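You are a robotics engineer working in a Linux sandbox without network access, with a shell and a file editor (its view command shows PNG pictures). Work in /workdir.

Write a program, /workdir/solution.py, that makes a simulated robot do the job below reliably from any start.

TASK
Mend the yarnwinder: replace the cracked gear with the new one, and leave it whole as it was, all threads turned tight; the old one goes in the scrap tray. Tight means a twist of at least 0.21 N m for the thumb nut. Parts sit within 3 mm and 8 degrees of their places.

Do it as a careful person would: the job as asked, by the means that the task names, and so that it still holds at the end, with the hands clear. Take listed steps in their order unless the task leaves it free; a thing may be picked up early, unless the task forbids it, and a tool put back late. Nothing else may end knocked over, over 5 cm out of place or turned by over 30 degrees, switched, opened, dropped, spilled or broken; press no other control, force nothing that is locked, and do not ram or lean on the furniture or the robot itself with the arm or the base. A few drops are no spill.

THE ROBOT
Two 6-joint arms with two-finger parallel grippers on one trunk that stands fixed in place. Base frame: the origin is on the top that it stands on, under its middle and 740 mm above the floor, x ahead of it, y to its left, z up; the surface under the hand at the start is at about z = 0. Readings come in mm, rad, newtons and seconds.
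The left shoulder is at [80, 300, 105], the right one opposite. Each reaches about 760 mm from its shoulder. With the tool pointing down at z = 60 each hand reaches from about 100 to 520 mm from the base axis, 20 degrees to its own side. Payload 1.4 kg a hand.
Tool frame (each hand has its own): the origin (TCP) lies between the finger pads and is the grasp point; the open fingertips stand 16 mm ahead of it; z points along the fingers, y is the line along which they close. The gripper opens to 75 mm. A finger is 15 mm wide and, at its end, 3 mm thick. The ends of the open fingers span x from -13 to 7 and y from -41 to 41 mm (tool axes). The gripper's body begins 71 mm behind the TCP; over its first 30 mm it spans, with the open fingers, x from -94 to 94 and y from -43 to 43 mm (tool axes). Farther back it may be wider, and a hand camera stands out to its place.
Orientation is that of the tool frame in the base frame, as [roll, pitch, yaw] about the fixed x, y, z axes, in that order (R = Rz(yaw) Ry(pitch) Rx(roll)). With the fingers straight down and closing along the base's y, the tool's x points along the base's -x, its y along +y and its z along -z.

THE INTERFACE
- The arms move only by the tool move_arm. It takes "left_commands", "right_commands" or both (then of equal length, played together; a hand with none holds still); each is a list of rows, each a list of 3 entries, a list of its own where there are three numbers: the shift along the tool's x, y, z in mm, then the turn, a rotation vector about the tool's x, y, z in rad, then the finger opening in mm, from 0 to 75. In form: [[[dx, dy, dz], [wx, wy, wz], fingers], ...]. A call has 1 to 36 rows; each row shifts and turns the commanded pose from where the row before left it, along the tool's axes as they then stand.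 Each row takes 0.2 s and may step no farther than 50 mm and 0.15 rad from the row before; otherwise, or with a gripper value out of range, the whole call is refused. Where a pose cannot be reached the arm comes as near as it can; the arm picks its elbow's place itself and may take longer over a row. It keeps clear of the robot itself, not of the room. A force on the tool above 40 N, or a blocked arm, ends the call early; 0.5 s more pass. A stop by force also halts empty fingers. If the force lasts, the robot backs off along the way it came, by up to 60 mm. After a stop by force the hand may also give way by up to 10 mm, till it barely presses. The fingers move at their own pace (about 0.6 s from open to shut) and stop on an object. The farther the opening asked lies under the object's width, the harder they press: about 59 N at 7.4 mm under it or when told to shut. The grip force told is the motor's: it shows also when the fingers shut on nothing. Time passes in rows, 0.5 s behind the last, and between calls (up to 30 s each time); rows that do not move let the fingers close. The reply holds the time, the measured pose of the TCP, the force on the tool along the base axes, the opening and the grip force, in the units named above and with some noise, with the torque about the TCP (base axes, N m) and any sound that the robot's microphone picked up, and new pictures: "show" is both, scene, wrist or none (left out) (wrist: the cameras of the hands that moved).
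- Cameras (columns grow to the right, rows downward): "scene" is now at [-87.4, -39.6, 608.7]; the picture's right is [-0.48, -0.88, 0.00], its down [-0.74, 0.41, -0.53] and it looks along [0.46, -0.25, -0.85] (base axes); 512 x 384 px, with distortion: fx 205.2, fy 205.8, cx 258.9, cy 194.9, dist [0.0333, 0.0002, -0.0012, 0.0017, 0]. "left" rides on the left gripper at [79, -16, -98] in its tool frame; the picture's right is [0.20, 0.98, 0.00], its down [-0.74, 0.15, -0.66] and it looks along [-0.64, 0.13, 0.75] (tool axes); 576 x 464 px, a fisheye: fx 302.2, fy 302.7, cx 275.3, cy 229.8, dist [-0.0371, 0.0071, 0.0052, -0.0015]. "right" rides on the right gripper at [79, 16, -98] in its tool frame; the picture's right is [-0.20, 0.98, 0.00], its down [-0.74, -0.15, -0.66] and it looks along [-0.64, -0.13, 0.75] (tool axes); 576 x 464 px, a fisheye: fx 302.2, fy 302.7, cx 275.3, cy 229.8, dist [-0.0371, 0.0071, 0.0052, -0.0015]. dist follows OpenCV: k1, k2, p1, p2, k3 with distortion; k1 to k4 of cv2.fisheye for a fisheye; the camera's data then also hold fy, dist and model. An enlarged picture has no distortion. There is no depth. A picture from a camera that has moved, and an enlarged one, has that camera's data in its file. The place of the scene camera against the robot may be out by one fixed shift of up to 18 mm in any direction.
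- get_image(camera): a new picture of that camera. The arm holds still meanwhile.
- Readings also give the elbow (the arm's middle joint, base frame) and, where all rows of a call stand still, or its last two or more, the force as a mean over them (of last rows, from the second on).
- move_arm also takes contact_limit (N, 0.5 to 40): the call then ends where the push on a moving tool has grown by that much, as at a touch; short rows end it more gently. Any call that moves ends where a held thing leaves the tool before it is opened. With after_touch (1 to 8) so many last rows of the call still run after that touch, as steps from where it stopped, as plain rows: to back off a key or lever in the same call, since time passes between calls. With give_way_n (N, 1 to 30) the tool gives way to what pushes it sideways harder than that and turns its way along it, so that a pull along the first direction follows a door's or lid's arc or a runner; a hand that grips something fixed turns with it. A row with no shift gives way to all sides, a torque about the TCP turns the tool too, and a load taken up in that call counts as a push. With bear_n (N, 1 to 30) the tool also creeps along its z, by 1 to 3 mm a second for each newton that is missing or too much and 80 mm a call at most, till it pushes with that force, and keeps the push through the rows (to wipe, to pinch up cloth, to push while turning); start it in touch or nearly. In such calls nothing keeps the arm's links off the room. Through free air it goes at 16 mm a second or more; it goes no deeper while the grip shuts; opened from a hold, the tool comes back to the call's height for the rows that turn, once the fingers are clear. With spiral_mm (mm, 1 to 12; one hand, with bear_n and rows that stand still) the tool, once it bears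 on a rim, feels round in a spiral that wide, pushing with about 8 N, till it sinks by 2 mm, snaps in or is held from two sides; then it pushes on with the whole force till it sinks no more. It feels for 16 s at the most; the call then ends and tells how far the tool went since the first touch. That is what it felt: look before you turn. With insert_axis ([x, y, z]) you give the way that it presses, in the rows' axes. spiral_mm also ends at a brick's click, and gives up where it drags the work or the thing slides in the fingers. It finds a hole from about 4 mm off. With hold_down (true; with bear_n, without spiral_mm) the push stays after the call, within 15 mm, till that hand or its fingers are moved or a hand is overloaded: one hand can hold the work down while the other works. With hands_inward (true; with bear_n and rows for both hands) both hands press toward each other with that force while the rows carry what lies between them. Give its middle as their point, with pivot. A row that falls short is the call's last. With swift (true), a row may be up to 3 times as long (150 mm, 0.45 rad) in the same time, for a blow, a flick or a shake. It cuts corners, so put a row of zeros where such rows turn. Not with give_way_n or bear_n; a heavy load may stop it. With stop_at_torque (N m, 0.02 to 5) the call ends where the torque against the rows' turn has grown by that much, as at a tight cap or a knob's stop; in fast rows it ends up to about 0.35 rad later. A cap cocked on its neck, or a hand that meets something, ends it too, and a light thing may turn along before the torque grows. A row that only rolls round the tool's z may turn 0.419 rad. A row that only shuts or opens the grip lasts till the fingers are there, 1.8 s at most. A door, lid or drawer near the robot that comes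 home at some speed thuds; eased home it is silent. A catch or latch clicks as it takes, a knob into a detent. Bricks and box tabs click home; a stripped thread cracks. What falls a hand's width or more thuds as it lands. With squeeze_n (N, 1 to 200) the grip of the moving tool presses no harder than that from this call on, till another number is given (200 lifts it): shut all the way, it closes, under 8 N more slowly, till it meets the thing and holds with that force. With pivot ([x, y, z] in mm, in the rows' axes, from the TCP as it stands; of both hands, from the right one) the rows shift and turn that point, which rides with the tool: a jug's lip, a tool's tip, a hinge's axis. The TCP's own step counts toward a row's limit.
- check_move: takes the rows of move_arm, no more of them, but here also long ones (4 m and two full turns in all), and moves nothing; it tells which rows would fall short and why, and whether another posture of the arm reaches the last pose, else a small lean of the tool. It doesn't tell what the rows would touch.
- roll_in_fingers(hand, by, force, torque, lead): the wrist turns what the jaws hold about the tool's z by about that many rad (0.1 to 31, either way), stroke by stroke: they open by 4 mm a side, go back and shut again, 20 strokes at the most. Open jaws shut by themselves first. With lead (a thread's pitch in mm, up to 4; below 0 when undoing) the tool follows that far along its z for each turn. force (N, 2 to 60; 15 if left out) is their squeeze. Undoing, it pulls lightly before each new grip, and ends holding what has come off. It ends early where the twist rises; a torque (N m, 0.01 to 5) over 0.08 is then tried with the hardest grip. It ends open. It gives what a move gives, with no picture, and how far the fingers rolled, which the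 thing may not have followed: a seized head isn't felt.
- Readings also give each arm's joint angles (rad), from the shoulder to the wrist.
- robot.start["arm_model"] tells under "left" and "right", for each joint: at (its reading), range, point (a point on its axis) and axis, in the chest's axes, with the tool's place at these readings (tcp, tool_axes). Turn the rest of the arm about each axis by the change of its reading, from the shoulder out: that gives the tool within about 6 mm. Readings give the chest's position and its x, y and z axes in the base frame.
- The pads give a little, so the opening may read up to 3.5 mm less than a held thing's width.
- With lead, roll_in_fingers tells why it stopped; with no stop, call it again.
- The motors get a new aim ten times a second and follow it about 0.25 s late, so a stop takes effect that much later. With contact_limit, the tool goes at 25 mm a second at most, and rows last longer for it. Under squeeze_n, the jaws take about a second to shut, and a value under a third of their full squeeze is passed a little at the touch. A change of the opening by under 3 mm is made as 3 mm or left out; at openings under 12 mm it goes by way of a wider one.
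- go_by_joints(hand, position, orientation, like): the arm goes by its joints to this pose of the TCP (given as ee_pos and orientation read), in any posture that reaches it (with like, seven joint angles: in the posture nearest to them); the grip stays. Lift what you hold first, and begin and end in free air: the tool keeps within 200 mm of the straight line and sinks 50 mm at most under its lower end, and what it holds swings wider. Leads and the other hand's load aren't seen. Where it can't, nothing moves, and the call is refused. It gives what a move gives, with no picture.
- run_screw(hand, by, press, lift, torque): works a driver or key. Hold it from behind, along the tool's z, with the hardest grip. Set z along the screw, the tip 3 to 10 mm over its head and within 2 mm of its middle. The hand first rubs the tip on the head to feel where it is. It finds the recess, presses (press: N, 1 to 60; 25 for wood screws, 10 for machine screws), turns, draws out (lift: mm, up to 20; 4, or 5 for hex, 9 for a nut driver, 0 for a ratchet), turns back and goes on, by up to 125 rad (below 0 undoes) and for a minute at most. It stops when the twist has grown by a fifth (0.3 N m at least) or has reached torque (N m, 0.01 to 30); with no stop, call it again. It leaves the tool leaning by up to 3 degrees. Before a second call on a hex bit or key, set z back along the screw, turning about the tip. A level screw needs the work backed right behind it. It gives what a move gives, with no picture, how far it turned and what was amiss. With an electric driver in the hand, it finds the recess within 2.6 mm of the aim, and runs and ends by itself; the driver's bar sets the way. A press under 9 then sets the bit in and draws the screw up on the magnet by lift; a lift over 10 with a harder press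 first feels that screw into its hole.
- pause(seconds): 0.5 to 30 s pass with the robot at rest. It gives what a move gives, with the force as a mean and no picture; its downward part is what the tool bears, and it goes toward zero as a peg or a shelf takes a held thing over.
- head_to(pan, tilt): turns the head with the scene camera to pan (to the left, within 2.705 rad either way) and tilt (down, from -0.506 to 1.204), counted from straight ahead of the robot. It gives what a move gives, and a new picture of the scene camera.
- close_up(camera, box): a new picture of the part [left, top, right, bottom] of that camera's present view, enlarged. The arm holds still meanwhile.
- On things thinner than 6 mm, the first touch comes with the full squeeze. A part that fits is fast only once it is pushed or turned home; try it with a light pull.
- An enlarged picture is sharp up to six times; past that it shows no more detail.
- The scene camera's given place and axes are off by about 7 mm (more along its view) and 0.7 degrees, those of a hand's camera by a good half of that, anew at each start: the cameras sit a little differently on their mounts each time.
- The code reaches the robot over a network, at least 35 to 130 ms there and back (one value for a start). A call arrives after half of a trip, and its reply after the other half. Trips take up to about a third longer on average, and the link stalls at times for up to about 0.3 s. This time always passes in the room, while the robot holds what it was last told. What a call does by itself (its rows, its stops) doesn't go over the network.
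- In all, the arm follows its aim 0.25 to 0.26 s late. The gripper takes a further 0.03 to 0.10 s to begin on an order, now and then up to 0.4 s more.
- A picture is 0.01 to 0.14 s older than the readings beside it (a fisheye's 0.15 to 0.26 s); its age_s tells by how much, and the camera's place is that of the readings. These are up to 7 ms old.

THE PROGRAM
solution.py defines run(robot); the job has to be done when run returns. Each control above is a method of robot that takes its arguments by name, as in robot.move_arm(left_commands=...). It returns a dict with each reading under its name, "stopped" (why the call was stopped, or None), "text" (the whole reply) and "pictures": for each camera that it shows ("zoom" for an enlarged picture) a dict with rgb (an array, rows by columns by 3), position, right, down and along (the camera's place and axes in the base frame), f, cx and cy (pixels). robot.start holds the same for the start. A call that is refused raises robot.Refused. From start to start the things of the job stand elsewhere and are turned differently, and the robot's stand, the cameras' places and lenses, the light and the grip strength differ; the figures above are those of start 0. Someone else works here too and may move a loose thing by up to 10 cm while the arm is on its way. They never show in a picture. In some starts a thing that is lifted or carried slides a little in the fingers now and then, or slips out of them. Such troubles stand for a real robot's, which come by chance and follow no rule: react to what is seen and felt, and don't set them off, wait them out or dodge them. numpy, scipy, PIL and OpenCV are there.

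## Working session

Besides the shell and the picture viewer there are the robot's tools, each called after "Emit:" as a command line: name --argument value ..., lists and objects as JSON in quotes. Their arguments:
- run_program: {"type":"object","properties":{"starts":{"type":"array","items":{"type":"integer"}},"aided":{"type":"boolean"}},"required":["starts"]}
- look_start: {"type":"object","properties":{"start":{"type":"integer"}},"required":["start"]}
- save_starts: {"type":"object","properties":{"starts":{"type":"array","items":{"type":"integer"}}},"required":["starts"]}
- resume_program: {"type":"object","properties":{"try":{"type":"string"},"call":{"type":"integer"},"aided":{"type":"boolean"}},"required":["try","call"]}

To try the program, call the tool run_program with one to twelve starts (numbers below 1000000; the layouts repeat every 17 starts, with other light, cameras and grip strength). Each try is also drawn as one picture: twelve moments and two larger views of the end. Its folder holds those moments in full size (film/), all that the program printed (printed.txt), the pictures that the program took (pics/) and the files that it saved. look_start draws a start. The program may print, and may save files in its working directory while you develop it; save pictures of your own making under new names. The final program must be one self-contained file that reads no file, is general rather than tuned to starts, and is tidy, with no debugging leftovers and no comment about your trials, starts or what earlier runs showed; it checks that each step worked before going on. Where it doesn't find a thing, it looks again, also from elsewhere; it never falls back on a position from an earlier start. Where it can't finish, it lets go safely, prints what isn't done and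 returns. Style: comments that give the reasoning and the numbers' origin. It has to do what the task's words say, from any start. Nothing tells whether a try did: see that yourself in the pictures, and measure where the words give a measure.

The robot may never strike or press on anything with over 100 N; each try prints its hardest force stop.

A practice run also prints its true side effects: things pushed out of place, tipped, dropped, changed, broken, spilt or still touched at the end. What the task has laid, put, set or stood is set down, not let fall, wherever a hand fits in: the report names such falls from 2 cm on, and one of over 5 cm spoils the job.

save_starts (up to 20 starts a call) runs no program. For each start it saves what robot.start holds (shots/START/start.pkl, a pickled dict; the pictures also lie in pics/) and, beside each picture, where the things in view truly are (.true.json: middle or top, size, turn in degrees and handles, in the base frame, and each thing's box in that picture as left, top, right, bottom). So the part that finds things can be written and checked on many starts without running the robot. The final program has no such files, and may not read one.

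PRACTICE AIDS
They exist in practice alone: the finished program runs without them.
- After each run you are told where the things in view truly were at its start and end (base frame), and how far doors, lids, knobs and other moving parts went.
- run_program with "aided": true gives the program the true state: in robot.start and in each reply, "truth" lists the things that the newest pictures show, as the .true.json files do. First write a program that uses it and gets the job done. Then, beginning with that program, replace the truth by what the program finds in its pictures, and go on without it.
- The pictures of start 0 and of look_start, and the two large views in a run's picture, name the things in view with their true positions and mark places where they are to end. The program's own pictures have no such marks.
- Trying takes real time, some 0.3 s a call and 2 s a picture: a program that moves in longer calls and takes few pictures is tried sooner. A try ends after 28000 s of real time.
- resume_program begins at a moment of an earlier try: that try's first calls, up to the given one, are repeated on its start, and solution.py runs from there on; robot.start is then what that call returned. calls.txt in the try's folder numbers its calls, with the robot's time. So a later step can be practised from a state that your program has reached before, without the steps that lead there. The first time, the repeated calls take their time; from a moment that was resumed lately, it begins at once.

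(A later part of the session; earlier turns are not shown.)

```bash
cd /workdir && ls -la . src work runs && wc -l src/* work/*.py
```

```text
.:
total 100
drwxr-xr-x  8 agent agent  4096 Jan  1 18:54 .
drwxr-xr-x 22 root  root   4096 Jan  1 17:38 ..
drwxr-xr-x  2 agent agent  4096 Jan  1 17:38 pics
drwxr-xr-x 13 agent agent  4096 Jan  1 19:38 runs
drwxr-xr-x 19 agent agent  4096 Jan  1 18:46 shots
-rw-r--r--  1 agent agent 64601 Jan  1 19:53 solution.py
drwxr-xr-x  2 agent agent  4096 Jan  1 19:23 src
drwxr-xr-x  3 agent agent  4096 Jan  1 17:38 start0
drwxr-xr-x  2 agent agent  4096 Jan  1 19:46 work

runs:
total 52
drwxr-xr-x 13 agent agent 4096 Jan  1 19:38 .
drwxr-xr-x  8 agent agent 4096 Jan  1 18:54 ..
drwxr-xr-x  3 agent agent 4096 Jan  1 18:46 002_start1
drwxr-xr-x  4 agent agent 4096 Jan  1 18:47 003_start5
drwxr-xr-x  4 agent agent 4096 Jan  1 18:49 004_start5
drwxr-xr-x  4 agent agent 4096 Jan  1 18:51 005_start5
drwxr-xr-x  4 agent agent 4096 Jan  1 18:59 006_start5
drwxr-xr-x  4 agent agent 4096 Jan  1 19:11 007_start5
drwxr-xr-x  4 agent agent 4096 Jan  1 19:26 008_start5
drwxr-xr-x  4 agent agent 4096 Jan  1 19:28 009_start5
drwxr-xr-x  4 agent agent 4096 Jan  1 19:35 010_start5
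drwxr-xr-x  4 agent agent 4096 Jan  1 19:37 011_start5
drwxr-xr-x  4 agent agent 4096 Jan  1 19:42 012_start5

src:
total 76
drwxr-xr-x 2 agent agent  4096 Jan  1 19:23 .
drwxr-xr-x 8 agent agent  4096 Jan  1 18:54 ..
-rw-r--r-- 1 agent agent  4986 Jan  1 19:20 a_geom.py
-rw-r--r-- 1 agent agent 12116 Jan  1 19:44 b_shape.py
-rw-r--r-- 1 agent agent  5073 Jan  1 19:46 c_fit.py
-rw-r--r-- 1 agent agent  3543 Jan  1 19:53 d_parts.py
-rw-r--r-- 1 agent agent 11277 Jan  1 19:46 e_arm.py
-rw-r--r-- 1 agent agent  3960 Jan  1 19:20 f_plan.py
-rw-r--r-- 1 agent agent 17191 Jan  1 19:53 g_job.py

work:
total 8488
drwxr-xr-x 2 agent agent    4096 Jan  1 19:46 .
drwxr-xr-x 8 agent agent    4096 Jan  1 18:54 ..
-rw-r--r-- 1 agent agent 1138246 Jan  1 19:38 a.png
-rw-r--r-- 1 agent agent    1694 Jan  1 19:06 armfit.py
-rw-r--r-- 1 agent agent 2616554 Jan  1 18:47 b.png
-rwxr-xr-x 1 agent agent     128 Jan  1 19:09 build.sh
-rw-r--r-- 1 agent agent    2398 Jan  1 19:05 bundle.py
-rw-r--r-- 1 agent agent    3322 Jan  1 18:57 c005.pkl
-rw-r--r-- 1 agent agent    5015 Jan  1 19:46 dev.py
-rw-r--r-- 1 agent agent    2465 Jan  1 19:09 ex1.py
-rw-r--r-- 1 agent agent    3338 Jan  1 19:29 ex2.py
-rw-r--r-- 1 agent agent    3900 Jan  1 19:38 ex3.py
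-rw-r--r-- 1 agent agent    1440 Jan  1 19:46 ex4.py
-rw-r--r-- 1 agent agent    2461 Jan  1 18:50 exlib.py
-rw-r--r-- 1 agent agent    2253 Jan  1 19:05 fing.pkl
-rw-r--r-- 1 agent agent    2382 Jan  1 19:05 fing.py
-rw-r--r-- 1 agent agent    2094 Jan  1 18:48 kin.py
-rw-r--r-- 1 agent agent 2523542 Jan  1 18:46 m1.png
-rw-r--r-- 1 agent agent 2285975 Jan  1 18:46 m2.png
-rw-r--r-- 1 agent agent    3630 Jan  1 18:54 model0.py
-rw-r--r-- 1 agent agent     802 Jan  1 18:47 mont.py
-rw-r--r-- 1 agent agent    1154 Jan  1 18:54 t1.py
-rw-r--r-- 1 agent agent     851 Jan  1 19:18 t2.py
-rw-r--r-- 1 agent agent    1507 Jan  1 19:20 t3.py
-rw-r--r-- 1 agent agent    1329 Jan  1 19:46 t4.py
-rw-r--r-- 1 agent agent     454 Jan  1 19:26 t5.py
-rw-r--r-- 1 agent agent    1415 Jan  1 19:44 t6.py
-rw-r--r-- 1 agent agent    1201 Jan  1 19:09 vis.py
-rw-r--r-- 1 agent agent    4695 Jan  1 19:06 wind.pkl
-rw-r--r-- 1 agent agent    4169 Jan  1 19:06 wind.py
   149 src/a_geom.py
   230 src/b_shape.py
    97 src/c_fit.py
    52 src/d_parts.py
   239 src/e_arm.py
    82 src/f_plan.py
   333 src/g_job.py
    26 work/armfit.py
    40 work/bundle.py
    90 work/dev.py
    40 work/ex1.py
    50 work/ex2.py
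    59 work/ex3.py
    24 work/ex4.py
    44 work/exlib.py
    34 work/fing.py
    47 work/kin.py
    45 work/model0.py
    17 work/mont.py
    23 work/t1.py
    12 work/t2.py
    23 work/t3.py
    17 work/t4.py
     5 work/t5.py
    19 work/t6.py
    21 work/vis.py
    48 work/wind.py
  1866 total
```

```bash
cd /workdir && cat src/a_geom.py src/b_shape.py src/c_fit.py
```

```text
from functools import cached_property

import cv2
import numpy as np
from scipy.linalg import cho_factor, cho_solve
from scipy.ndimage import gaussian_filter1d
from scipy.sparse.csgraph import dijkstra
from scipy.spatial import ConvexHull
from scipy.spatial.transform import Rotation

# Lengths are in mm, angles in rad; a pose is a 4 x 4 matrix.
DEG = np.pi / 180
UP = np.array([0.0, 0.0, 1.0])


def pose(p=(0, 0, 0), turn=(0, 0, 0)):
    """The pose at p, turned by a rotation vector."""
    T = np.eye(4)
    T[:3, :3] = cv2.Rodrigues(np.array(turn, float))[0]
    T[:3, 3] = p
    return T


def upright(x=0.0, y=0.0, z=0.0, yaw=0.0):
    return pose((x, y, z), (0, 0, yaw))


def inv(T):
    U = np.eye(4)
    U[:3, :3] = T[:3, :3].T
    U[:3, 3] = -T[:3, :3].T @ T[:3, 3]
    return U


def carry(T, points):
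    return np.asarray(points, float) @ T[:3, :3].T + T[:3, 3]


def rotvec(R):
    return Rotation.from_matrix(R[:3, :3]).as_rotvec()


def nudged(T, step):
    """T shifted by step[:3] and turned about its own origin by step[3:], both in the outer frame."""
    U = pose(T[:3, 3] + step[:3], step[3:6])
    U[:3, :3] = U[:3, :3] @ T[:3, :3]
    return U


def gap(A, B):
    """The step that nudges B into A."""
    return np.r_[A[:3, 3] - B[:3, 3], rotvec(A[:3, :3] @ B[:3, :3].T)]


def raised(T, height):
    return pose((0, 0, height)) @ T


def poses_of(steps):
    T = np.tile(np.eye(4), (len(steps), 1, 1))
    T[:, :3, :3], T[:, :3, 3] = Rotation.from_rotvec(steps[:, 3:]).as_matrix(), steps[:, :3]
    return T


def nudged_all(poses, steps):
    """As nudged, for many poses, many steps or both."""
    moves = poses_of(np.atleast_2d(steps))
    T = moves @ poses
    T[:, :3, 3] = poses[..., :3, 3] + moves[:, :3, 3]
    return T


def unit(v):
    return v / np.maximum(np.linalg.norm(v, axis=-1, keepdims=True), 1e-9)


def wrap(angle, period=2 * np.pi):
    return (angle + period / 2) % period - period / 2


def yaw_of(T):
    return np.arctan2(T[1, 0] - T[0, 1], T[0, 0] + T[1, 1])


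def tilt_of(T):
    return np.arccos(np.clip(T[2, 2], -1, 1))


class Picture:
    """A picture with its lens, and the camera's pose as the robot reads it."""

    def __init__(self, data):
        self.rgb = np.asarray(data["rgb"], np.float32)
        self.size = np.array(self.rgb.shape[1::-1])
        self.f = np.array([data["f"], data.get("fy", data["f"])])
        self.centre = np.array([data["cx"], data["cy"]])
        self.model = data.get("model")
        self.dist = np.array(data.get("dist", np.zeros(5)), float)
        u, _, v = np.linalg.svd(np.array([data["right"], data["down"], data["along"]], float).T)
        self.read = pose(data["position"])
        self.read[:3, :3] = u @ v
        self.blurred = {}

    def project(self, P):
        """Pixels of points in the camera's frame."""
        k = self.dist
        if self.model == "fisheye":
            r = np.maximum(np.hypot(P[..., 0], P[..., 1]), 1e-9)
            a = np.minimum(np.arctan2(r, P[..., 2]), 1.3)
            a2 = a * a
            xy = P[..., :2] * (a * (1 + a2 * (k[0] + a2 * (k[1] + a2 * (k[2] + a2 * k[3])))) / r)[..., None]
        else:
            xy = P[..., :2] / np.maximum(P[..., 2:], 1e-3)
            if self.model:
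                x, y = xy[..., 0], xy[..., 1]
                r2 = x * x + y * y
                g = 1 + r2 * (k[0] + r2 * (k[1] + r2 * k[4]))
                xy = np.stack([x * g + 2 * k[2] * x * y + k[3] * (r2 + 2 * x * x),
                               y * g + k[2] * (r2 + 2 * y * y) + 2 * k[3] * x * y], -1)
        return xy * self.f + self.centre

    def rays(self, pixels):
        """Unit rays in the camera's frame."""
        xy = ((np.asarray(pixels, float) - self.centre) / self.f).reshape(-1, 1, 2)
        if self.model == "fisheye":
            xy = cv2.fisheye.undistortPoints(xy, np.eye(3), self.dist)
        elif self.model:
            xy = cv2.undistortPoints(xy, np.eye(3), self.dist)
        return unit(np.c_[xy.reshape(-1, 2), np.ones(len(xy))])

    def shows(self, P, margin=4):
        """Which points lie in the picture; a fisheye's is black beyond 62 degrees."""
        px = self.project(P)
        inside = ((px > margin) & (px < self.size - 1 - margin)).all(-1)
        return inside & (unit(P)[..., 2] > np.cos(60 * DEG))

    def at(self, pixels, image=None):
        pixels = np.asarray(pixels, np.float32)
        flat = pixels.reshape(len(pixels), -1, 2)
        out = cv2.remap(self.rgb if image is None else image, flat, None, cv2.INTER_LINEAR,
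                        borderMode=cv2.BORDER_REPLICATE)
        return out.reshape(pixels.shape[:-1] + (-1,))

    def slopes(self, blur):
        """Slopes of the blurred log colour, along the rows and down the columns."""
        if blur not in self.blurred:
            image = cv2.GaussianBlur(np.log(self.rgb + DARK), (0, 0), blur)
            self.blurred[blur] = np.gradient(image, axis=1), np.gradient(image, axis=0)
        return self.blurred[blur]


# ---------------------------------------------------------------- shapes

# Typical RGB of each material. Only their ratios are used, so light and colour cast drop out.
COLOURS = {
    "table": (160, 156, 140), "beech": (172, 138, 76), "walnut": (105, 68, 44), "steel": (135, 128, 115),
    "brass": (150, 105, 22), "red": (135, 36, 30), "knob": (170, 135, 78), "green": (66, 130, 70),
    "blue": (38, 72, 112), "black": (52, 50, 46), "ochre": (135, 108, 36), "orange": (180, 72, 18),
    "slate": (98, 102, 98), "finger": (48, 46, 42),
}
MATERIALS = list(COLOURS)
# Log colour as two hue axes and brightness; shading changes brightness, so that counts less.
HUE_AXES = np.array([[0.707, -0.707, 0], [0.408, 0.408, -0.816], [0.2, 0.2, 0.2]])
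DARK = 12.0  # added before the logarithm, to keep the grain of dark pixels down
TONES = np.log(np.array([COLOURS[m] for m in MATERIALS]) + DARK) @ HUE_AXES.T


def turned(profile, x=0.0, y=0.0, sides=32, phase=0.0):
    """Corners of a convex lathe shape with the profile [(radius, z), ...]."""
    a = phase + np.arange(sides) * 2 * np.pi / sides
    return np.vstack([np.c_[x + r * np.cos(a), y + r * np.sin(a), np.full(sides, z)] for r, z in profile])


def block(x0, x1, y0, y1, z0, z1, bevel=0.0):
    """Corners of a box with bevelled edges."""
    out = []
    for sx, sy, sz in np.ndindex(2, 2, 2):
        corner = np.array([(x0, x1)[sx], (y0, y1)[sy], (z0, z1)[sz]], float)
        inward = bevel * (1 - 2 * np.array([sx, sy, sz]))
        out += [corner + inward * keep for keep in 1 - np.eye(3)]
    return np.array(out)


def teeth(count, outline, z0, z1, bevel, phase=0.0):
    """One convex piece a tooth; outline is [(radius, half width), ...] from root to tip."""
    tip = outline[-1][0]
    one = [(r, s * w, z) for r, w in outline for s in (1, -1)
           for z in (z0 + bevel * (r == tip), z1 - bevel * (r == tip))]
    return [carry(upright(yaw=phase + 2 * np.pi * i / count), one) for i in range(count)]


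def skin(corners, spacing):
    """Points all over a convex piece, about `spacing` apart."""
    hull = ConvexHull(corners)
    points = [hull.points[hull.vertices]]
    for a, b, c in hull.points[hull.simplices]:
        n = int(2 * np.ptp([a, b, c], axis=0).max() / spacing) + 1
        i, j = np.triu_indices(n + 1)
        points.append(a + np.outer(i, b - a) / n + np.outer(n - j, c - a) / n)
    points = np.vstack(points)
    return points[np.unique(np.round(points / spacing), axis=0, return_index=True)[1]]


def solid(corners):
    """The upright cylinder or the box round a piece: middle, half sizes and rounding of the corners."""
    middle, half = (corners.max(0) + corners.min(0)) / 2, np.ptp(corners, axis=0) / 2
    radius = np.hypot(*(corners - middle)[:, :2].T).max()
    if radius < 1.16 * half[:2].min():
        return middle, np.array([0, 0, half[2]]), radius
    return middle, half, 0.0


class Shape:
    """A rigid thing made of convex pieces, with sample points along its edges.

    pieces: [(corners, material, trust)]; trust weighs the piece's edges, 0 lets it only hide things.
    bores: [(x, y, z, radius)], rims of holes that open upward; they show as a change of shade.
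    bulk: coarser pieces to keep clear of, where the true ones are many.
    """

    def __init__(self, pieces, bores=(), bulk=None, spacing=2.0):
        self.bulk = bulk or [piece[0] for piece in pieces]
        self.solids = [solid(corners) for corners in self.bulk]
        self.planes, self.material, balls, rows = [], [], [], []
        for corners, material, trust in pieces:
            hull = ConvexHull(corners)
            self.planes.append(np.unique(hull.equations.round(5), axis=0))
            self.material.append(MATERIALS.index(material))
            middle = (corners.max(0) + corners.min(0)) / 2
            balls.append(np.r_[middle, np.linalg.norm(corners - middle, axis=1).max()])
            if trust:
                rows += self._edge_rows(hull, spacing, trust)
        for x, y, z, radius in bores:
            for a in np.linspace(0, 2 * np.pi, int(2 * np.pi * radius / spacing) + 6, endpoint=False):
                c, s = np.cos(a), np.sin(a)
                rows.append([x + radius * c, y + radius * s, z, -s, c, 0, *UP, *UP, 1, 1])
        self.balls = np.array(balls)
        rows = np.array(rows).reshape(-1, 14)
        self.point, self.tangent, self.face_a, self.face_b = np.split(rows[:, :12], 4, axis=1)
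        self.sharp, self.trust = rows[:, 12] > 0, rows[:, 13]
        self.corners = np.vstack([piece[0] for piece in pieces])

    @staticmethod
    def _edge_rows(hull, spacing, trust):
        rows, normal = [], hull.equations[:, :3]
        for i, (corners, neighbours) in enumerate(zip(hull.simplices, hull.neighbors)):
            for k, j in enumerate(neighbours):
                bend = normal[i] @ normal[j]
                if j < i or bend > 0.99999:
                    continue
                a, b = hull.points[np.delete(corners, k)]
                length = np.linalg.norm(b - a)
                n = max(1, round(length / spacing))
                weight = trust * min(1.0, length / n / spacing)
                rows += [[*(a + (b - a) * (m + 0.5) / n), *((b - a) / length), *normal[i], *normal[j],
                          bend < 0.8, weight] for m in range(n)]
        return rows

    @cached_property
    def skin(self):
        return np.vstack([skin(corners, 8.0) for corners in self.bulk])

    @cached_property
    def footprint(self):
        """Points of the shape's shadow from above, 3 mm over its foot."""
        points = np.c_[self.skin[:, :2], np.full(len(self.skin), 3)]
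        return points[np.unique(np.round(points / 18), axis=0, return_index=True)[1]]

    def distance(self, points):
        """Signed distance of points (..., 3) from the bulk."""
        nearest = np.full(points.shape[:-1], np.inf)
        for middle, half, rounding in self.solids:
            x, y, z = np.moveaxis(np.abs(points - middle) - half, -1, 0)
            side = np.hypot(np.maximum(x, 0), np.maximum(y, 0)) + np.minimum(np.maximum(x, y), 0) - rounding
            distance = np.hypot(np.maximum(side, 0), np.maximum(z, 0)) + np.minimum(np.maximum(side, z), 0)
            nearest = np.minimum(nearest, distance)
        return nearest

    def cast(self, origin, rays):
        """Distance to the first piece along each ray (inf for none), and its material."""
        depth, material = np.full(len(rays), np.inf), np.zeros(len(rays), int)
        to = self.balls[:, :3] - origin
        near = (to * to).sum(1) - (rays @ to.T) ** 2 < self.balls[:, 3] ** 2
        for k in np.flatnonzero(near.any(0)):
            i, planes = np.flatnonzero(near[:, k]), self.planes[k]
            slope = rays[i] @ planes[:, :3].T
            t = -(planes[:, :3] @ origin + planes[:, 3]) / np.where(slope == 0, 1e-12, slope)
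            enter, leave = np.where(slope < 0, t, -np.inf).max(1), np.where(slope < 0, np.inf, t).min(1)
            hit = (enter < leave) & (enter > 0) & (enter < depth[i])
            depth[i[hit]], material[i[hit]] = enter[hit], self.material[k]
        return depth, material


def cast(things, rays):
    """Casts rays from the camera at things, a list of (shape, pose in the camera's frame).

    Gives depth, material and the index of the thing hit; whatever is not modelled counts as table.
    """
    depth, material, owner = np.full(len(rays), np.inf), np.zeros(len(rays), int), np.full(len(rays), -1)
    for k, (shape, T) in enumerate(things):
        d, m = shape.cast(inv(T)[:3, 3], rays @ T[:3, :3])
        closer = d < depth
        depth[closer], material[closer], owner[closer] = d[closer], m[closer], k
    return depth, material, owner


class Outline:
    """The edges that a picture should show of things[k], with the change of colour across each."""

    def __init__(self, picture, things, k, creases=True, most=700):
        shape, T = things[k]
        self.picture = picture
        sight = shape.point - inv(T)[:3, 3]
        a, b = (sight * shape.face_a).sum(1) < 0, (sight * shape.face_b).sum(1) < 0
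        i = np.flatnonzero((a != b) | (a & b & shape.sharp & creases))
        i = i[picture.shows(carry(T, shape.point[i]))]
        thinning = max(1.0, len(i) / most)
        i = i[np.arange(0, len(i) - 0.5, thinning).astype(int)]
        P, tangent = carry(T, shape.point[i]), shape.tangent[i] @ T[:3, :3].T
        across = np.cross(unit(P), tangent)
        foreshortening = np.linalg.norm(across, axis=1)
        across = unit(across)
        # Rays 0.8 mm to either side of an edge tell what meets there.
        depth, material, _ = cast(things, unit(np.vstack([P, P - 0.8 * across, P + 0.8 * across])))
        depth, material = depth.reshape(3, -1) - np.linalg.norm(P, axis=1), material.reshape(3, -1)
        change = TONES[material[2]] - TONES[material[1]]
        coloured = np.linalg.norm(change, axis=1) > 0.15
        seen = (depth[0] > -0.7) & (depth[1:].min(0) > -8) & (foreshortening > 0.3) & (coloured | creases)
        self.point, self.across = shape.point[i][seen], across[seen] @ T[:3, :3]
        self.change, self.coloured = unit(change[seen]), coloured[seen]
        self.weight = (thinning * shape.trust[i] * foreshortening * np.where(coloured, 1.0, 0.3))[seen]

    def pixels(self, T):
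        """Each edge point's pixel, its unit normal there, and the pixels per mm across it."""
        px = self.picture.project(carry(T, self.point))
        step = self.picture.project(carry(T, self.point + 0.1 * self.across)) - px
        return px, unit(step), np.linalg.norm(step, axis=1) * 10

    def response(self, slope):
        """How well slopes of log colour (edge, ..., 3) agree with the expected edges."""
        slope = slope @ HUE_AXES.T
        shape = (-1,) + (1,) * (slope.ndim - 2)
        along = (slope * self.change.reshape(shape + (3,))).sum(-1)
        return np.where(self.coloured.reshape(shape), along, np.abs(slope[..., 2]))

    def shift(self, T, U):
        """How many pixels each edge moves across itself when the thing goes from T to U."""
        px, normal, _ = self.pixels(T)
        return ((self.picture.project(carry(U, self.point)) - px) * normal).sum(1)

    def agreement(self, poses, blur, T):
        """For many poses of the thing near T at once: the summed edge strength under the outline."""
        normal = self.pixels(T)[1]
        P = np.einsum("kij,nj->nki", poses[:, :3, :3], self.point) + poses[:, :3, 3]
        px = self.picture.project(P)
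        du, dv = (self.picture.at(px, image) for image in self.picture.slopes(blur))
        r = self.response(du * normal[:, None, :1] + dv * normal[:, None, 1:])
        return self.weight @ (np.tanh(r * blur / 0.12) * self.picture.shows(P))

    def match(self, T, reach):
        """Searches reach pixels to both sides of each edge; keeps where the best edge lies."""
        px, normal, self.scale = self.pixels(T)
        s = np.arange(-int(reach) - 3, int(reach) + 4)
        line = px[:, None] + s[:, None] * normal[:, None]
        side = normal[:, None, ::-1] * (1, -1)
        profile = sum(self.picture.at(line + k * side) for k in (-1, 0, 1)) / 3
        slope = gaussian_filter1d(profile, 0.9, axis=1, order=1, mode="nearest")
        r = self.response(slope / (gaussian_filter1d(profile, 4, axis=1, mode="nearest") + DARK))
        peak = (r[:, 1:-1] >= r[:, :-2]) & (r[:, 1:-1] > r[:, 2:]) & (np.abs(s[1:-1]) <= reach + 0.5)
        j = 1 + (peak * np.maximum(r[:, 1:-1], 0) * np.exp(-0.5 * (s[1:-1] / (0.7 * reach)) ** 2)).argmax(1)
        n = np.arange(len(j))
        low, top, high = r[n, j - 1], r[n, j], r[n, j + 1]
        self.found = peak[n, j - 1] & (top > np.where(self.coloured, 0.025, 0.012))
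        shift = s[j] + np.clip(0.5 * (low - high) / np.minimum(low - 2 * top + high, -1e-9), -1, 1)
        self.normal, self.target = normal, px + shift[:, None] * normal

    def misfit(self, T):
        """Distance in pixels from each edge point to the edge that match found for it."""
        return ((self.picture.project(carry(T, self.point)) - self.target) * self.normal).sum(1)


# ---------------------------------------------------------------- fitting shapes to pictures

BLURS = (1.3, 2.0, 3.0, 4.5, 7.0)


def spread(shift, turn):
    """Covariance of a pose from its standard deviations (mm and degrees; one number or three)."""
    return np.diag(np.r_[np.ones(3) * shift, np.ones(3) * turn * DEG] ** 2 + np.r_[[1e-6] * 3, [1e-10] * 3])


class Fit:
    """Moves a rigid group of things until its outline lies on the edges in pictures from one viewpoint.

    group and others are lists of (shape, pose in the camera's frame). The unknown is a step about the
    frame `about` (in the camera's frame too) whose prior has the covariance `doubt`.
    """

    def __init__(self, pictures, group, others, about, doubt, creases=False):
        self.pictures, self.group, self.others = pictures, group, others
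        self.about, self.doubt, self.creases = about, doubt, creases
        self.step = np.zeros(6)
        self.information, self.pull = np.zeros((6, 6)), np.zeros(6)
        self.quality, self.length = 0.0, 0.0

    def motion(self, step=None):
        step = self.step if step is None else step
        return self.about @ pose(step[:3], step[3:]) @ inv(self.about)

    def outlines(self, picture, most):
        things = [(shape, self.motion() @ T) for shape, T in self.group] + self.others
        lines = [(Outline(picture, things, k, self.creases, most), T) for k, (_, T) in enumerate(self.group)]
        return [(line, T) for line, T in lines if len(line.point) > 1]

    def search(self, count=500):
        """Draws steps from the prior, then ever nearer to the best ones, and tries them on ever sharper edges."""
        rng = np.random.default_rng(0)
        root = np.linalg.cholesky(self.doubt)
        steps, width = 1.2 * rng.standard_normal((2 * count, 6)) @ root.T, 1.0
        steps[0] = 0
        while True:
            lines = self.outlines(self.pictures[0], 120 // len(self.group) + 40)
            if not lines:
                return self
            weight = sum(line.weight.sum() for line, _ in lines)
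            # How far, in pixels, this round's steps scatter the edges.
            scatter = width * np.sqrt(sum(line.weight @ line.shift(self.motion() @ T, self.motion(self.step + d) @ T) ** 2
                                          for line, T in lines for d in root.T) / weight)
            blur = BLURS[min(np.searchsorted(BLURS, scatter / 4), len(BLURS) - 1)]
            motions = self.about @ poses_of(steps) @ inv(self.about)
            score = sum(line.agreement(motions @ T, blur, self.motion() @ T) for line, T in lines) / weight
            best = steps[np.argsort(0.003 * (np.linalg.solve(root, steps.T) ** 2).sum(0) - score)[:count // 25]]
            self.step = best[0]
            if scatter < 2.5:
                return self
            width *= 0.45
            steps = np.vstack([best, np.repeat(best, 25, 0) + width * rng.standard_normal((25 * len(best), 6)) @ root.T])

    def refine(self, reaches=(7, 5, 4, 3, 3)):
        """Robust least squares; reaches are the search ranges in pixels of the first picture."""
        prior = np.linalg.inv(self.doubt)
        for reach in reaches:
            lines = []
            for picture in self.pictures:
                wide = reach * max(1.0, picture.f[0] / self.pictures[0].f[0]) ** 0.75
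                for line, T in self.outlines(picture, 500):
                    line.match(self.motion() @ T, wide)
                    lines.append((line, T, wide))
            if not lines:
                self.quality = self.length = 0.0
                return self
            scale = np.concatenate([line.scale for line, _, _ in lines])
            weight = np.concatenate([line.weight for line, _, _ in lines])
            found = np.concatenate([line.found for line, _, _ in lines])
            outlier = np.concatenate([np.full(len(line.scale), wide / 2.5) for line, _, wide in lines])
            # An edge is good to 0.4 px and the model to 0.2 mm; errors are alike over some five points.
            variance = 5 * (0.4 ** 2 + (0.2 * scale) ** 2)

            def misfit(step):
                motion = self.motion(step)
                return np.concatenate([line.misfit(motion @ T) for line, T, _ in lines])

            for _ in range(3):
                r = misfit(self.step)
                J = np.array([(misfit(self.step + d) - r) / d.sum() for d in np.diag([1e-2] * 3 + [1e-4] * 3)])
                w = weight * found / variance / (1 + (r / outlier) ** 2) ** 2
                self.information = (J * w) @ J.T
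                self.pull = self.information @ self.step - J @ (w * r)
                self.step = np.linalg.solve(self.information + prior, self.pull)
            good = weight * found * (np.abs(misfit(self.step)) < np.maximum(1.2, 0.7 * scale))
            self.length, self.quality = good.sum(), good.sum() / weight.sum()
        return self

    def surprise(self):
        """The step's size in standard deviations of the prior."""
        return np.sqrt(self.step @ np.linalg.solve(self.doubt, self.step))
```

```bash
cd /workdir && cat src/d_parts.py src/e_arm.py
```

```text
# ---------------------------------------------------------------- the winder and the hand

def finger(side):
    """One finger in the tool frame, shut; sections (z, near x, far x, inner y, near and far outer y)."""
    sections = [(15.2, 6.6, -5, 0, 2.7, 2), (-10.3, 6.3, -27.4, 0.5, 7.4, 4), (-54.4, 6.6, -48, 4, 25.5, 10)]
    a, b, c = ([(near, side * inner, z), (far, side * inner, z), (near, side * thick, z), (far, side * thin, z)]
               for z, near, far, inner, thick, thin in sections)
    return Shape([(np.array(a + b), "finger", 1), (np.array(b + c), "finger", 0.5)], spacing=1.0)


FINGERS = {1: finger(1), -1: finger(-1)}
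PALM = Shape([(block(-70, 14, -45, 45, -90, -48), "finger", 0)])
# The body as the task gives it, the slab that carries the fingers, the camera, and the wrist on its roll axis.
BODY = np.vstack([skin(block(-94, 94, -43, 43, -101, -71), 14), skin(block(-85, 10, -43, 43, -71, -55), 10),
                  skin(block(60, 105, -40, 40, -135, -90), 20), skin(turned([(45, -100), (45, -230)], -44, 0, 12), 25)])


def hand_skin(opening):
    return np.vstack([BODY] + [FINGERS[s].skin + (0, s * opening / 2, 0) for s in (1, -1)])


BASE = Shape([(block(-52, 52, -150, 150, -0.4, 18, 1.75), "beech", 1)]
             + [(turned([(3.8, 18), (3.8, 18.6), (2.3, 19.8)], x, y, 16), "steel", 1) for x in (38, -38) for y in (135, -135)]
             + [(turned([(9, 18), (9, 56)], 0, y), "steel", 0) for y in (125, -125)]
             + [(turned([(4, 56), (4, 84), (2.8, 86)], 0, y, 16), "steel", 0.3) for y in (125, -125)]
             + [(turned([(4, 18), (4, top)], 0, y, 16), "steel", 0) for y, top in ((52, 96), (0, 67), (-45, 96))]
             + [(turned([(1.5, 18), (1.5, 105)], 45, -86.7, 8), "steel", 0), (carry(pose((45, -86.7, 116), (0, np.pi / 2, 0)), turned([(11, -1.5), (11, 1.5)], sides=12)), "steel", 0)])
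BAR = Shape([(block(-21, 21, -143, 143, 0, 12, 0.6), "walnut", 1)])
NUT = Shape([(turned([(13.5, 0), (14.3, 0.8), (14.3, 14.2), (13.5, 15)]), "brass", 1)])
CONE = Shape([(turned([(40, 0), (40, 3.4)], sides=48), "green", 1), (turned([(20.5, 3.4), (14.5, 82.3), (12.5, 84.3)]), "green", 1)])
CAP = Shape([(turned([(10.9, 0), (10.9, 11.5), (8.4, 14.2)]), "black", 1)])
CRANK = Shape([(turned([(15, 0), (15, 14)]), "red", 1), (block(-47.6, 0, -7.6, 7.6, 0, 7, 0.6), "red", 1),
               (turned([(7.9, 7), (7.9, 37.5), (5, 42.4)], -40.3, 0, 24), "knob", 1)])


def big_gear(material):
    return Shape([(turned([(36, 0), (36, 10)]), material, 0.2), (turned([(10, 10), (10, 50)]), material, 1), (turned([(8, 50), (8, 64)]), material, 0.3)])


OLD_GEAR, NEW_GEAR = big_gear("ochre"), big_gear("orange")
DOUBLE = Shape([(turned([(16, 0), (16, 11)]), "blue", 0), (turned([(31, 11), (31, 21)]), "blue", 0.3), (turned([(9, 21), (9, 35)]), "blue", 1)])
PINION = Shape([(turned([(16, 10), (16, 22)]), "black", 0), (turned([(10, 0), (10, 50)]), "black", 0), (turned([(8, 50), (8, 64)]), "black", 0)])
TRAY = Shape([(block(-65, 65, -75, 75, 0, 4), "slate", 1)]
             + [(block(x - 2, x + 2, -75, 75, 0, 28), "slate", 1) for x in (-63, 63)]
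             + [(block(-65, 65, y - 2, y + 2, 0, 28), "slate", 1) for y in (-73, 73)])
LEAFLET = Shape([(block(0, 3, -210, 210, 0, 298), "table", 1)])
LEAN = pose(turn=(0, 27.5 * DEG, 0))
STAND = Shape([(turned([(55, 0), (55, 600)], 10, 0, 12), "finger", 0)]
              + [(block(28, 100, y - 103, y + 103, 0, 8), "finger", 0) for y in (300, -300)]
              + [(turned([(55, 0), (55, 170)], 65, y, 12), "finger", 0) for y in (300, -300)])


# ---------------------------------------------------------------- one arm

class Chain:
    """An arm's kinematics from robot.start["arm_model"], for many postures at once."""

    def __init__(self, start, side):
        model = start["arm_model"][side]
        chest = pose(start["chest position"])
        chest[:3, :3] = np.array(start["chest axes"]).T
        self.real = np.flatnonzero(np.linalg.norm(model["axis"], axis=1) > 0.5)
        self.zero, self.range = np.array(model["at"])[self.real], np.array(model["range"])[self.real]
        self.point = carry(chest, np.array(model["point"])[self.real])
        self.axis = unit(np.array(model["axis"])[self.real] @ chest[:3, :3].T)
        self.tool = pose(model["tcp"])
        self.tool[:3, :3] = Rotation.from_matrix(np.array(model["tool_axes"]).T).as_matrix()
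        self.tool = chest @ self.tool

    def forward(self, q):
        """Tool poses, their Jacobians, and the pose of each link relative to the start."""
        T = np.tile(np.eye(4), (len(q), 1, 1))
        links, axes, points = [], [], []
        for i, (axis, point) in enumerate(zip(self.axis, self.point)):
            axes.append(T[:, :3, :3] @ axis)
            points.append(T[:, :3, :3] @ point + T[:, :3, 3])
            K, angle = np.cross(np.eye(3), axis), (q[:, i] - self.zero[i])[:, None, None]
            joint = np.tile(np.eye(4), (len(q), 1, 1))
            joint[:, :3, :3] += np.sin(angle) * K + (1 - np.cos(angle)) * (K @ K)
            joint[:, :3, 3] = point - joint[:, :3, :3] @ point
            T = T @ joint
            links.append(T)
        T = T @ self.tool
        axes, points = np.stack(axes, 1), np.stack(points, 1)
        J = np.concatenate([np.cross(axes, T[:, None, :3, 3] - points), axes], 2)
        return T, J.transpose(0, 2, 1), links

    def solve(self, goals):
        """Joint angles for tool poses, and how far (rad) each posture is from its nearest joint limit."""
        goals = np.asarray(goals).reshape(-1, 4, 4)
        q = np.tile(self.zero, (len(goals), 1))
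        wrist = goals[:, :3] @ inv(self.tool) @ np.r_[self.point[5], 1] - self.point[0]
        swing = np.arctan2(wrist[:, 1], wrist[:, 0])
        q[:, 0] = swing * self.axis[0, 2]
        q[:, 5] = wrap(np.arctan2(-goals[:, 0, 1], goals[:, 1, 1]) - swing) * np.sign(self.axis[5, 2])
        lever = np.array([1, 1, 1, 200, 200, 200.0])
        for _ in range(14):
            T, J, _ = self.forward(q)
            turn = Rotation.from_matrix(goals[:, :3, :3] @ T[:, :3, :3].transpose(0, 2, 1)).as_rotvec()
            error, J = np.c_[goals[:, :3, 3] - T[:, :3, 3], turn] * lever, J * lever[:, None]
            if np.abs(error).max() < 0.05:
                break
            Jt = J.transpose(0, 2, 1)
            step = np.linalg.solve(Jt @ J + 50 * np.eye(6), Jt @ error[..., None])[..., 0]
            q += step / np.maximum(1, np.abs(step).max(1, keepdims=True) / 0.5)
        room = np.minimum(q - self.range[:, 0], self.range[:, 1] - q)
        # The arm is stretched straight at an elbow reading of 0.25 or so, and is of no use near there.
        room[:, 2] -= 0.4
        return q, np.where(np.abs(error).max(1) < 0.5, room.min(1), -1.0)


class Drift:
    """Learns where the tool truly is, against its reading, from sightings of the winder.

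    The error is a Gaussian process over the joint angles: fixed errors of the arm's foot, links and
    joint zeros, a part that bends smoothly with the posture, and play, which fades as the arm travels.
    """

    def __init__(self, chain):
        self.chain = chain
        self.seen, self.errors, self.noise, self.gram = [], [], [], np.zeros((0, 0))

    def _describe(self, q, travel):
        (T,), (J,), links = self.chain.forward(q[None])

        def rigid(link, point, shift, turn):
            R, arm = link[:3, :3], T[:3, 3] - carry(link, point)
            columns = np.block([[R, np.cross(R.T, arm).T], [np.zeros((3, 3)), R]])
            return columns * np.r_[np.ones(3) * shift, np.ones(3) * turn * DEG]

        # The foot's share includes the error of the winder's place as the scene camera gave it.
        fixed = [rigid(np.eye(4), self.chain.point[0], (12, 12, 3), (0.7, 0.7, 1.0)), J * 2 * DEG]
        fixed += [rigid(link[0], point, 1.0, 0.3) for link, point in zip(links, self.chain.point)]
        return q, travel, np.hstack(fixed), J * DEG

    @staticmethod
    def _kernel(many, one):
        q, travel, fixed, J = (np.array(column) for column in zip(*many))
        apart = (q - one[0]) ** 2
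        bend = 1.5 ** 2 * np.exp(-0.5 * apart / 1.2 ** 2) + 0.5 ** 2 * np.exp(-0.5 * apart.sum(1, keepdims=True) / 0.8 ** 2)
        fade = np.exp(-np.abs(travel - one[1]) / 80)[:, None]
        K = fixed @ one[2].T + (J * (bend + 0.08 ** 2 * fade)[:, None]) @ one[3].T
        return (K + fade[..., None] * spread(0.2, 0.05)).reshape(-1, 6)

    def add(self, q, travel, error, noise):
        one = self._describe(q, travel)
        self.seen.append(one)
        self.errors.append(error)
        column = self._kernel(self.seen, one)
        column[-6:] += noise
        self.gram = np.block([[self.gram, column[:-6]], [column.T]])
        self.factor = cho_factor(self.gram)
        self.weights = cho_solve(self.factor, np.concatenate(self.errors))

    def error(self, q, travel):
        if not self.seen:
            return np.zeros(6)
        return self._kernel(self.seen, self._describe(q, travel)).T @ self.weights

    def doubt(self, q, travel):
        one = self._describe(q, travel)
        own = self._kernel([one], one)
        if not self.seen:
            return own
        k = self._kernel(self.seen, one)
        return own - k.T @ cho_solve(self.factor, k)


def eased(rows):
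    """Shares of a way that would take so many rows at full speed, starting and ending gently."""
    count = max(1, int(np.ceil(rows)) + 2 * (rows > 0.5))
    speed = np.minimum(1, np.minimum(np.arange(count) + 0.7, count - 0.5 - np.arange(count)) / 2)
    return np.cumsum(speed) / speed.sum()


class Arm:
    """Moves one hand in true coordinates. The robot does not tell its commanded pose, so that is tracked."""

    def __init__(self, robot, side):
        self.robot, self.side = robot, side
        self.chain = Chain(robot.start, side)
        self.drift = Drift(self.chain)
        self.travel, self.read = 0.0, None
        self.take(robot.start)
        self.command, self.opening = self.read.copy(), 75.0
        self.parked = False
        self.held, self.hold = None, None  # the part in the fingers, and its pose in the tool frame
        self.mount = inv(self.read) @ Picture(robot.start["pictures"][side]).read

    def take(self, reply):
        """Keeps the readings of a reply."""
        self.reply = reply
        read = pose(reply[self.side + "_ee_pos"])
        read[:3, :3] = Rotation.from_euler("xyz", reply[self.side + "_orientation"]).as_matrix()
        if self.read is not None:
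            self.travel += self.length(read, self.read)
        self.read = read
        self.q = np.array(reply[self.side + "_joint angles"])[self.chain.real]
        self.width = reply[self.side + "_width"]
        self.force = np.array(reply.get(self.side + "_mean force", reply[self.side + "_ft_force"]))
        self.moment = np.array(reply[self.side + "_moment"])

    @staticmethod
    def length(A, B):
        """A distance between poses that counts a turn at a lever of 100 mm."""
        return np.linalg.norm(gap(A, B) * [1, 1, 1, 100, 100, 100])

    def bearing(self, point):
        """The direction of a point from the arm's foot."""
        return np.arctan2(*(point - self.chain.point[0])[1::-1])

    @property
    def tool(self):
        """Where the tool truly is."""
        return nudged(self.read, self.drift.error(self.q, self.travel))

    def reading_for(self, T):
        """What the arm would read with its tool truly at T."""
        read, travel = T, self.travel + self.length(T, self.tool)
        for _ in range(2):
            read = nudged(T, -self.drift.error(self.chain.solve(read)[0][0], travel))
        return read

    def send(self, commands, rest=2, **options):
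        """Plays commanded poses (or a new opening) one a row, then still rows. False if the arm was stopped."""
        rows = []
        for T in list(commands) + [self.opening] * rest:
            step = np.eye(4)
            if np.ndim(T):
                step, self.command = inv(self.command) @ T, pose(T[:3, 3], rotvec(T))
            else:
                self.opening = T
            rows.append([step[:3, 3].tolist(), rotvec(step).tolist(), float(self.opening)])
        for i in range(0, len(rows), 36):
            self.take(self.robot.move_arm(**{self.side + "_commands": rows[i:i + 36]}, **options))
            if self.reply["stopped"] or "out of reach" in self.reply["text"]:
                self.command = self.read.copy()
                return False
        return True

    def glide(self, commands, pace=30.0, **options):
        """Runs to each commanded pose at `pace` mm a row, easing in and out so that no corner is cut."""
        rows = []
        for start, end in zip([self.command] + commands, commands):
            step = gap(end, start)
            # A row may turn by 0.15 rad; 0.11 leaves room for the easing.
            rows += [nudged(start, step * share)
                     for share in eased(max(np.linalg.norm(step[:3]) / pace, np.linalg.norm(step[3:]) / 0.11))]
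        return self.send(rows, **options)

    def go(self, poses, pace=30.0, **options):
        """Moves the tool through true poses."""
        return self.glide([self.reading_for(T) for T in poses], pace, **options)

    def shift(self, step, pace=10.0, **options):
        """Moves the command by a step, so that what the joints' friction holds back stays as it is."""
        return self.glide([nudged(self.command, np.r_[step, np.zeros(6 - len(step))])], pace, **options)

    def settle(self, T, within=0.5, tries=5):
        """Corrects the command until the tool lies at T; friction leaves it 1 to 2 mm off at first."""
        for _ in range(tries):
            error = gap(T, self.tool)
            if np.linalg.norm(error * [1, 1, 0.5, 0, 0, 0]) < within and np.linalg.norm(error[3:]) < 0.8 * DEG:
                return True
            if not self.shift(error * [0.8, 0.8, 0.8, 0.5, 0.5, 0.5], rest=1):
                break
        return False

    def grip(self, opening, **options):
        return self.send([opening], rest=2, **options)

    def picture(self, box=None):
        return snap(self.robot, self.side, box)

    def hand_shapes(self):
        """The fingers and the palm in the hand camera's frame."""
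        T = inv(self.mount)
        return [(FINGERS[s], T @ pose((0, s * self.width / 2, 0))) for s in (1, -1)] + [(PALM, T)]


def snap(robot, camera, box=None):
    if box is None:
        return Picture(robot.get_image(camera=camera)["pictures"][camera])
    return Picture(robot.close_up(camera=camera, box=[int(v) for v in box])["pictures"]["zoom"])


def hand_pose(point, yaw, pitch=0.0):
    """The tool pose with the middle of the fingertips at point, leaning its fingers forward by pitch."""
    return upright(*point, yaw) @ pose(turn=(0, np.pi - pitch, 0)) @ pose((-1, 0, -15.2))
```

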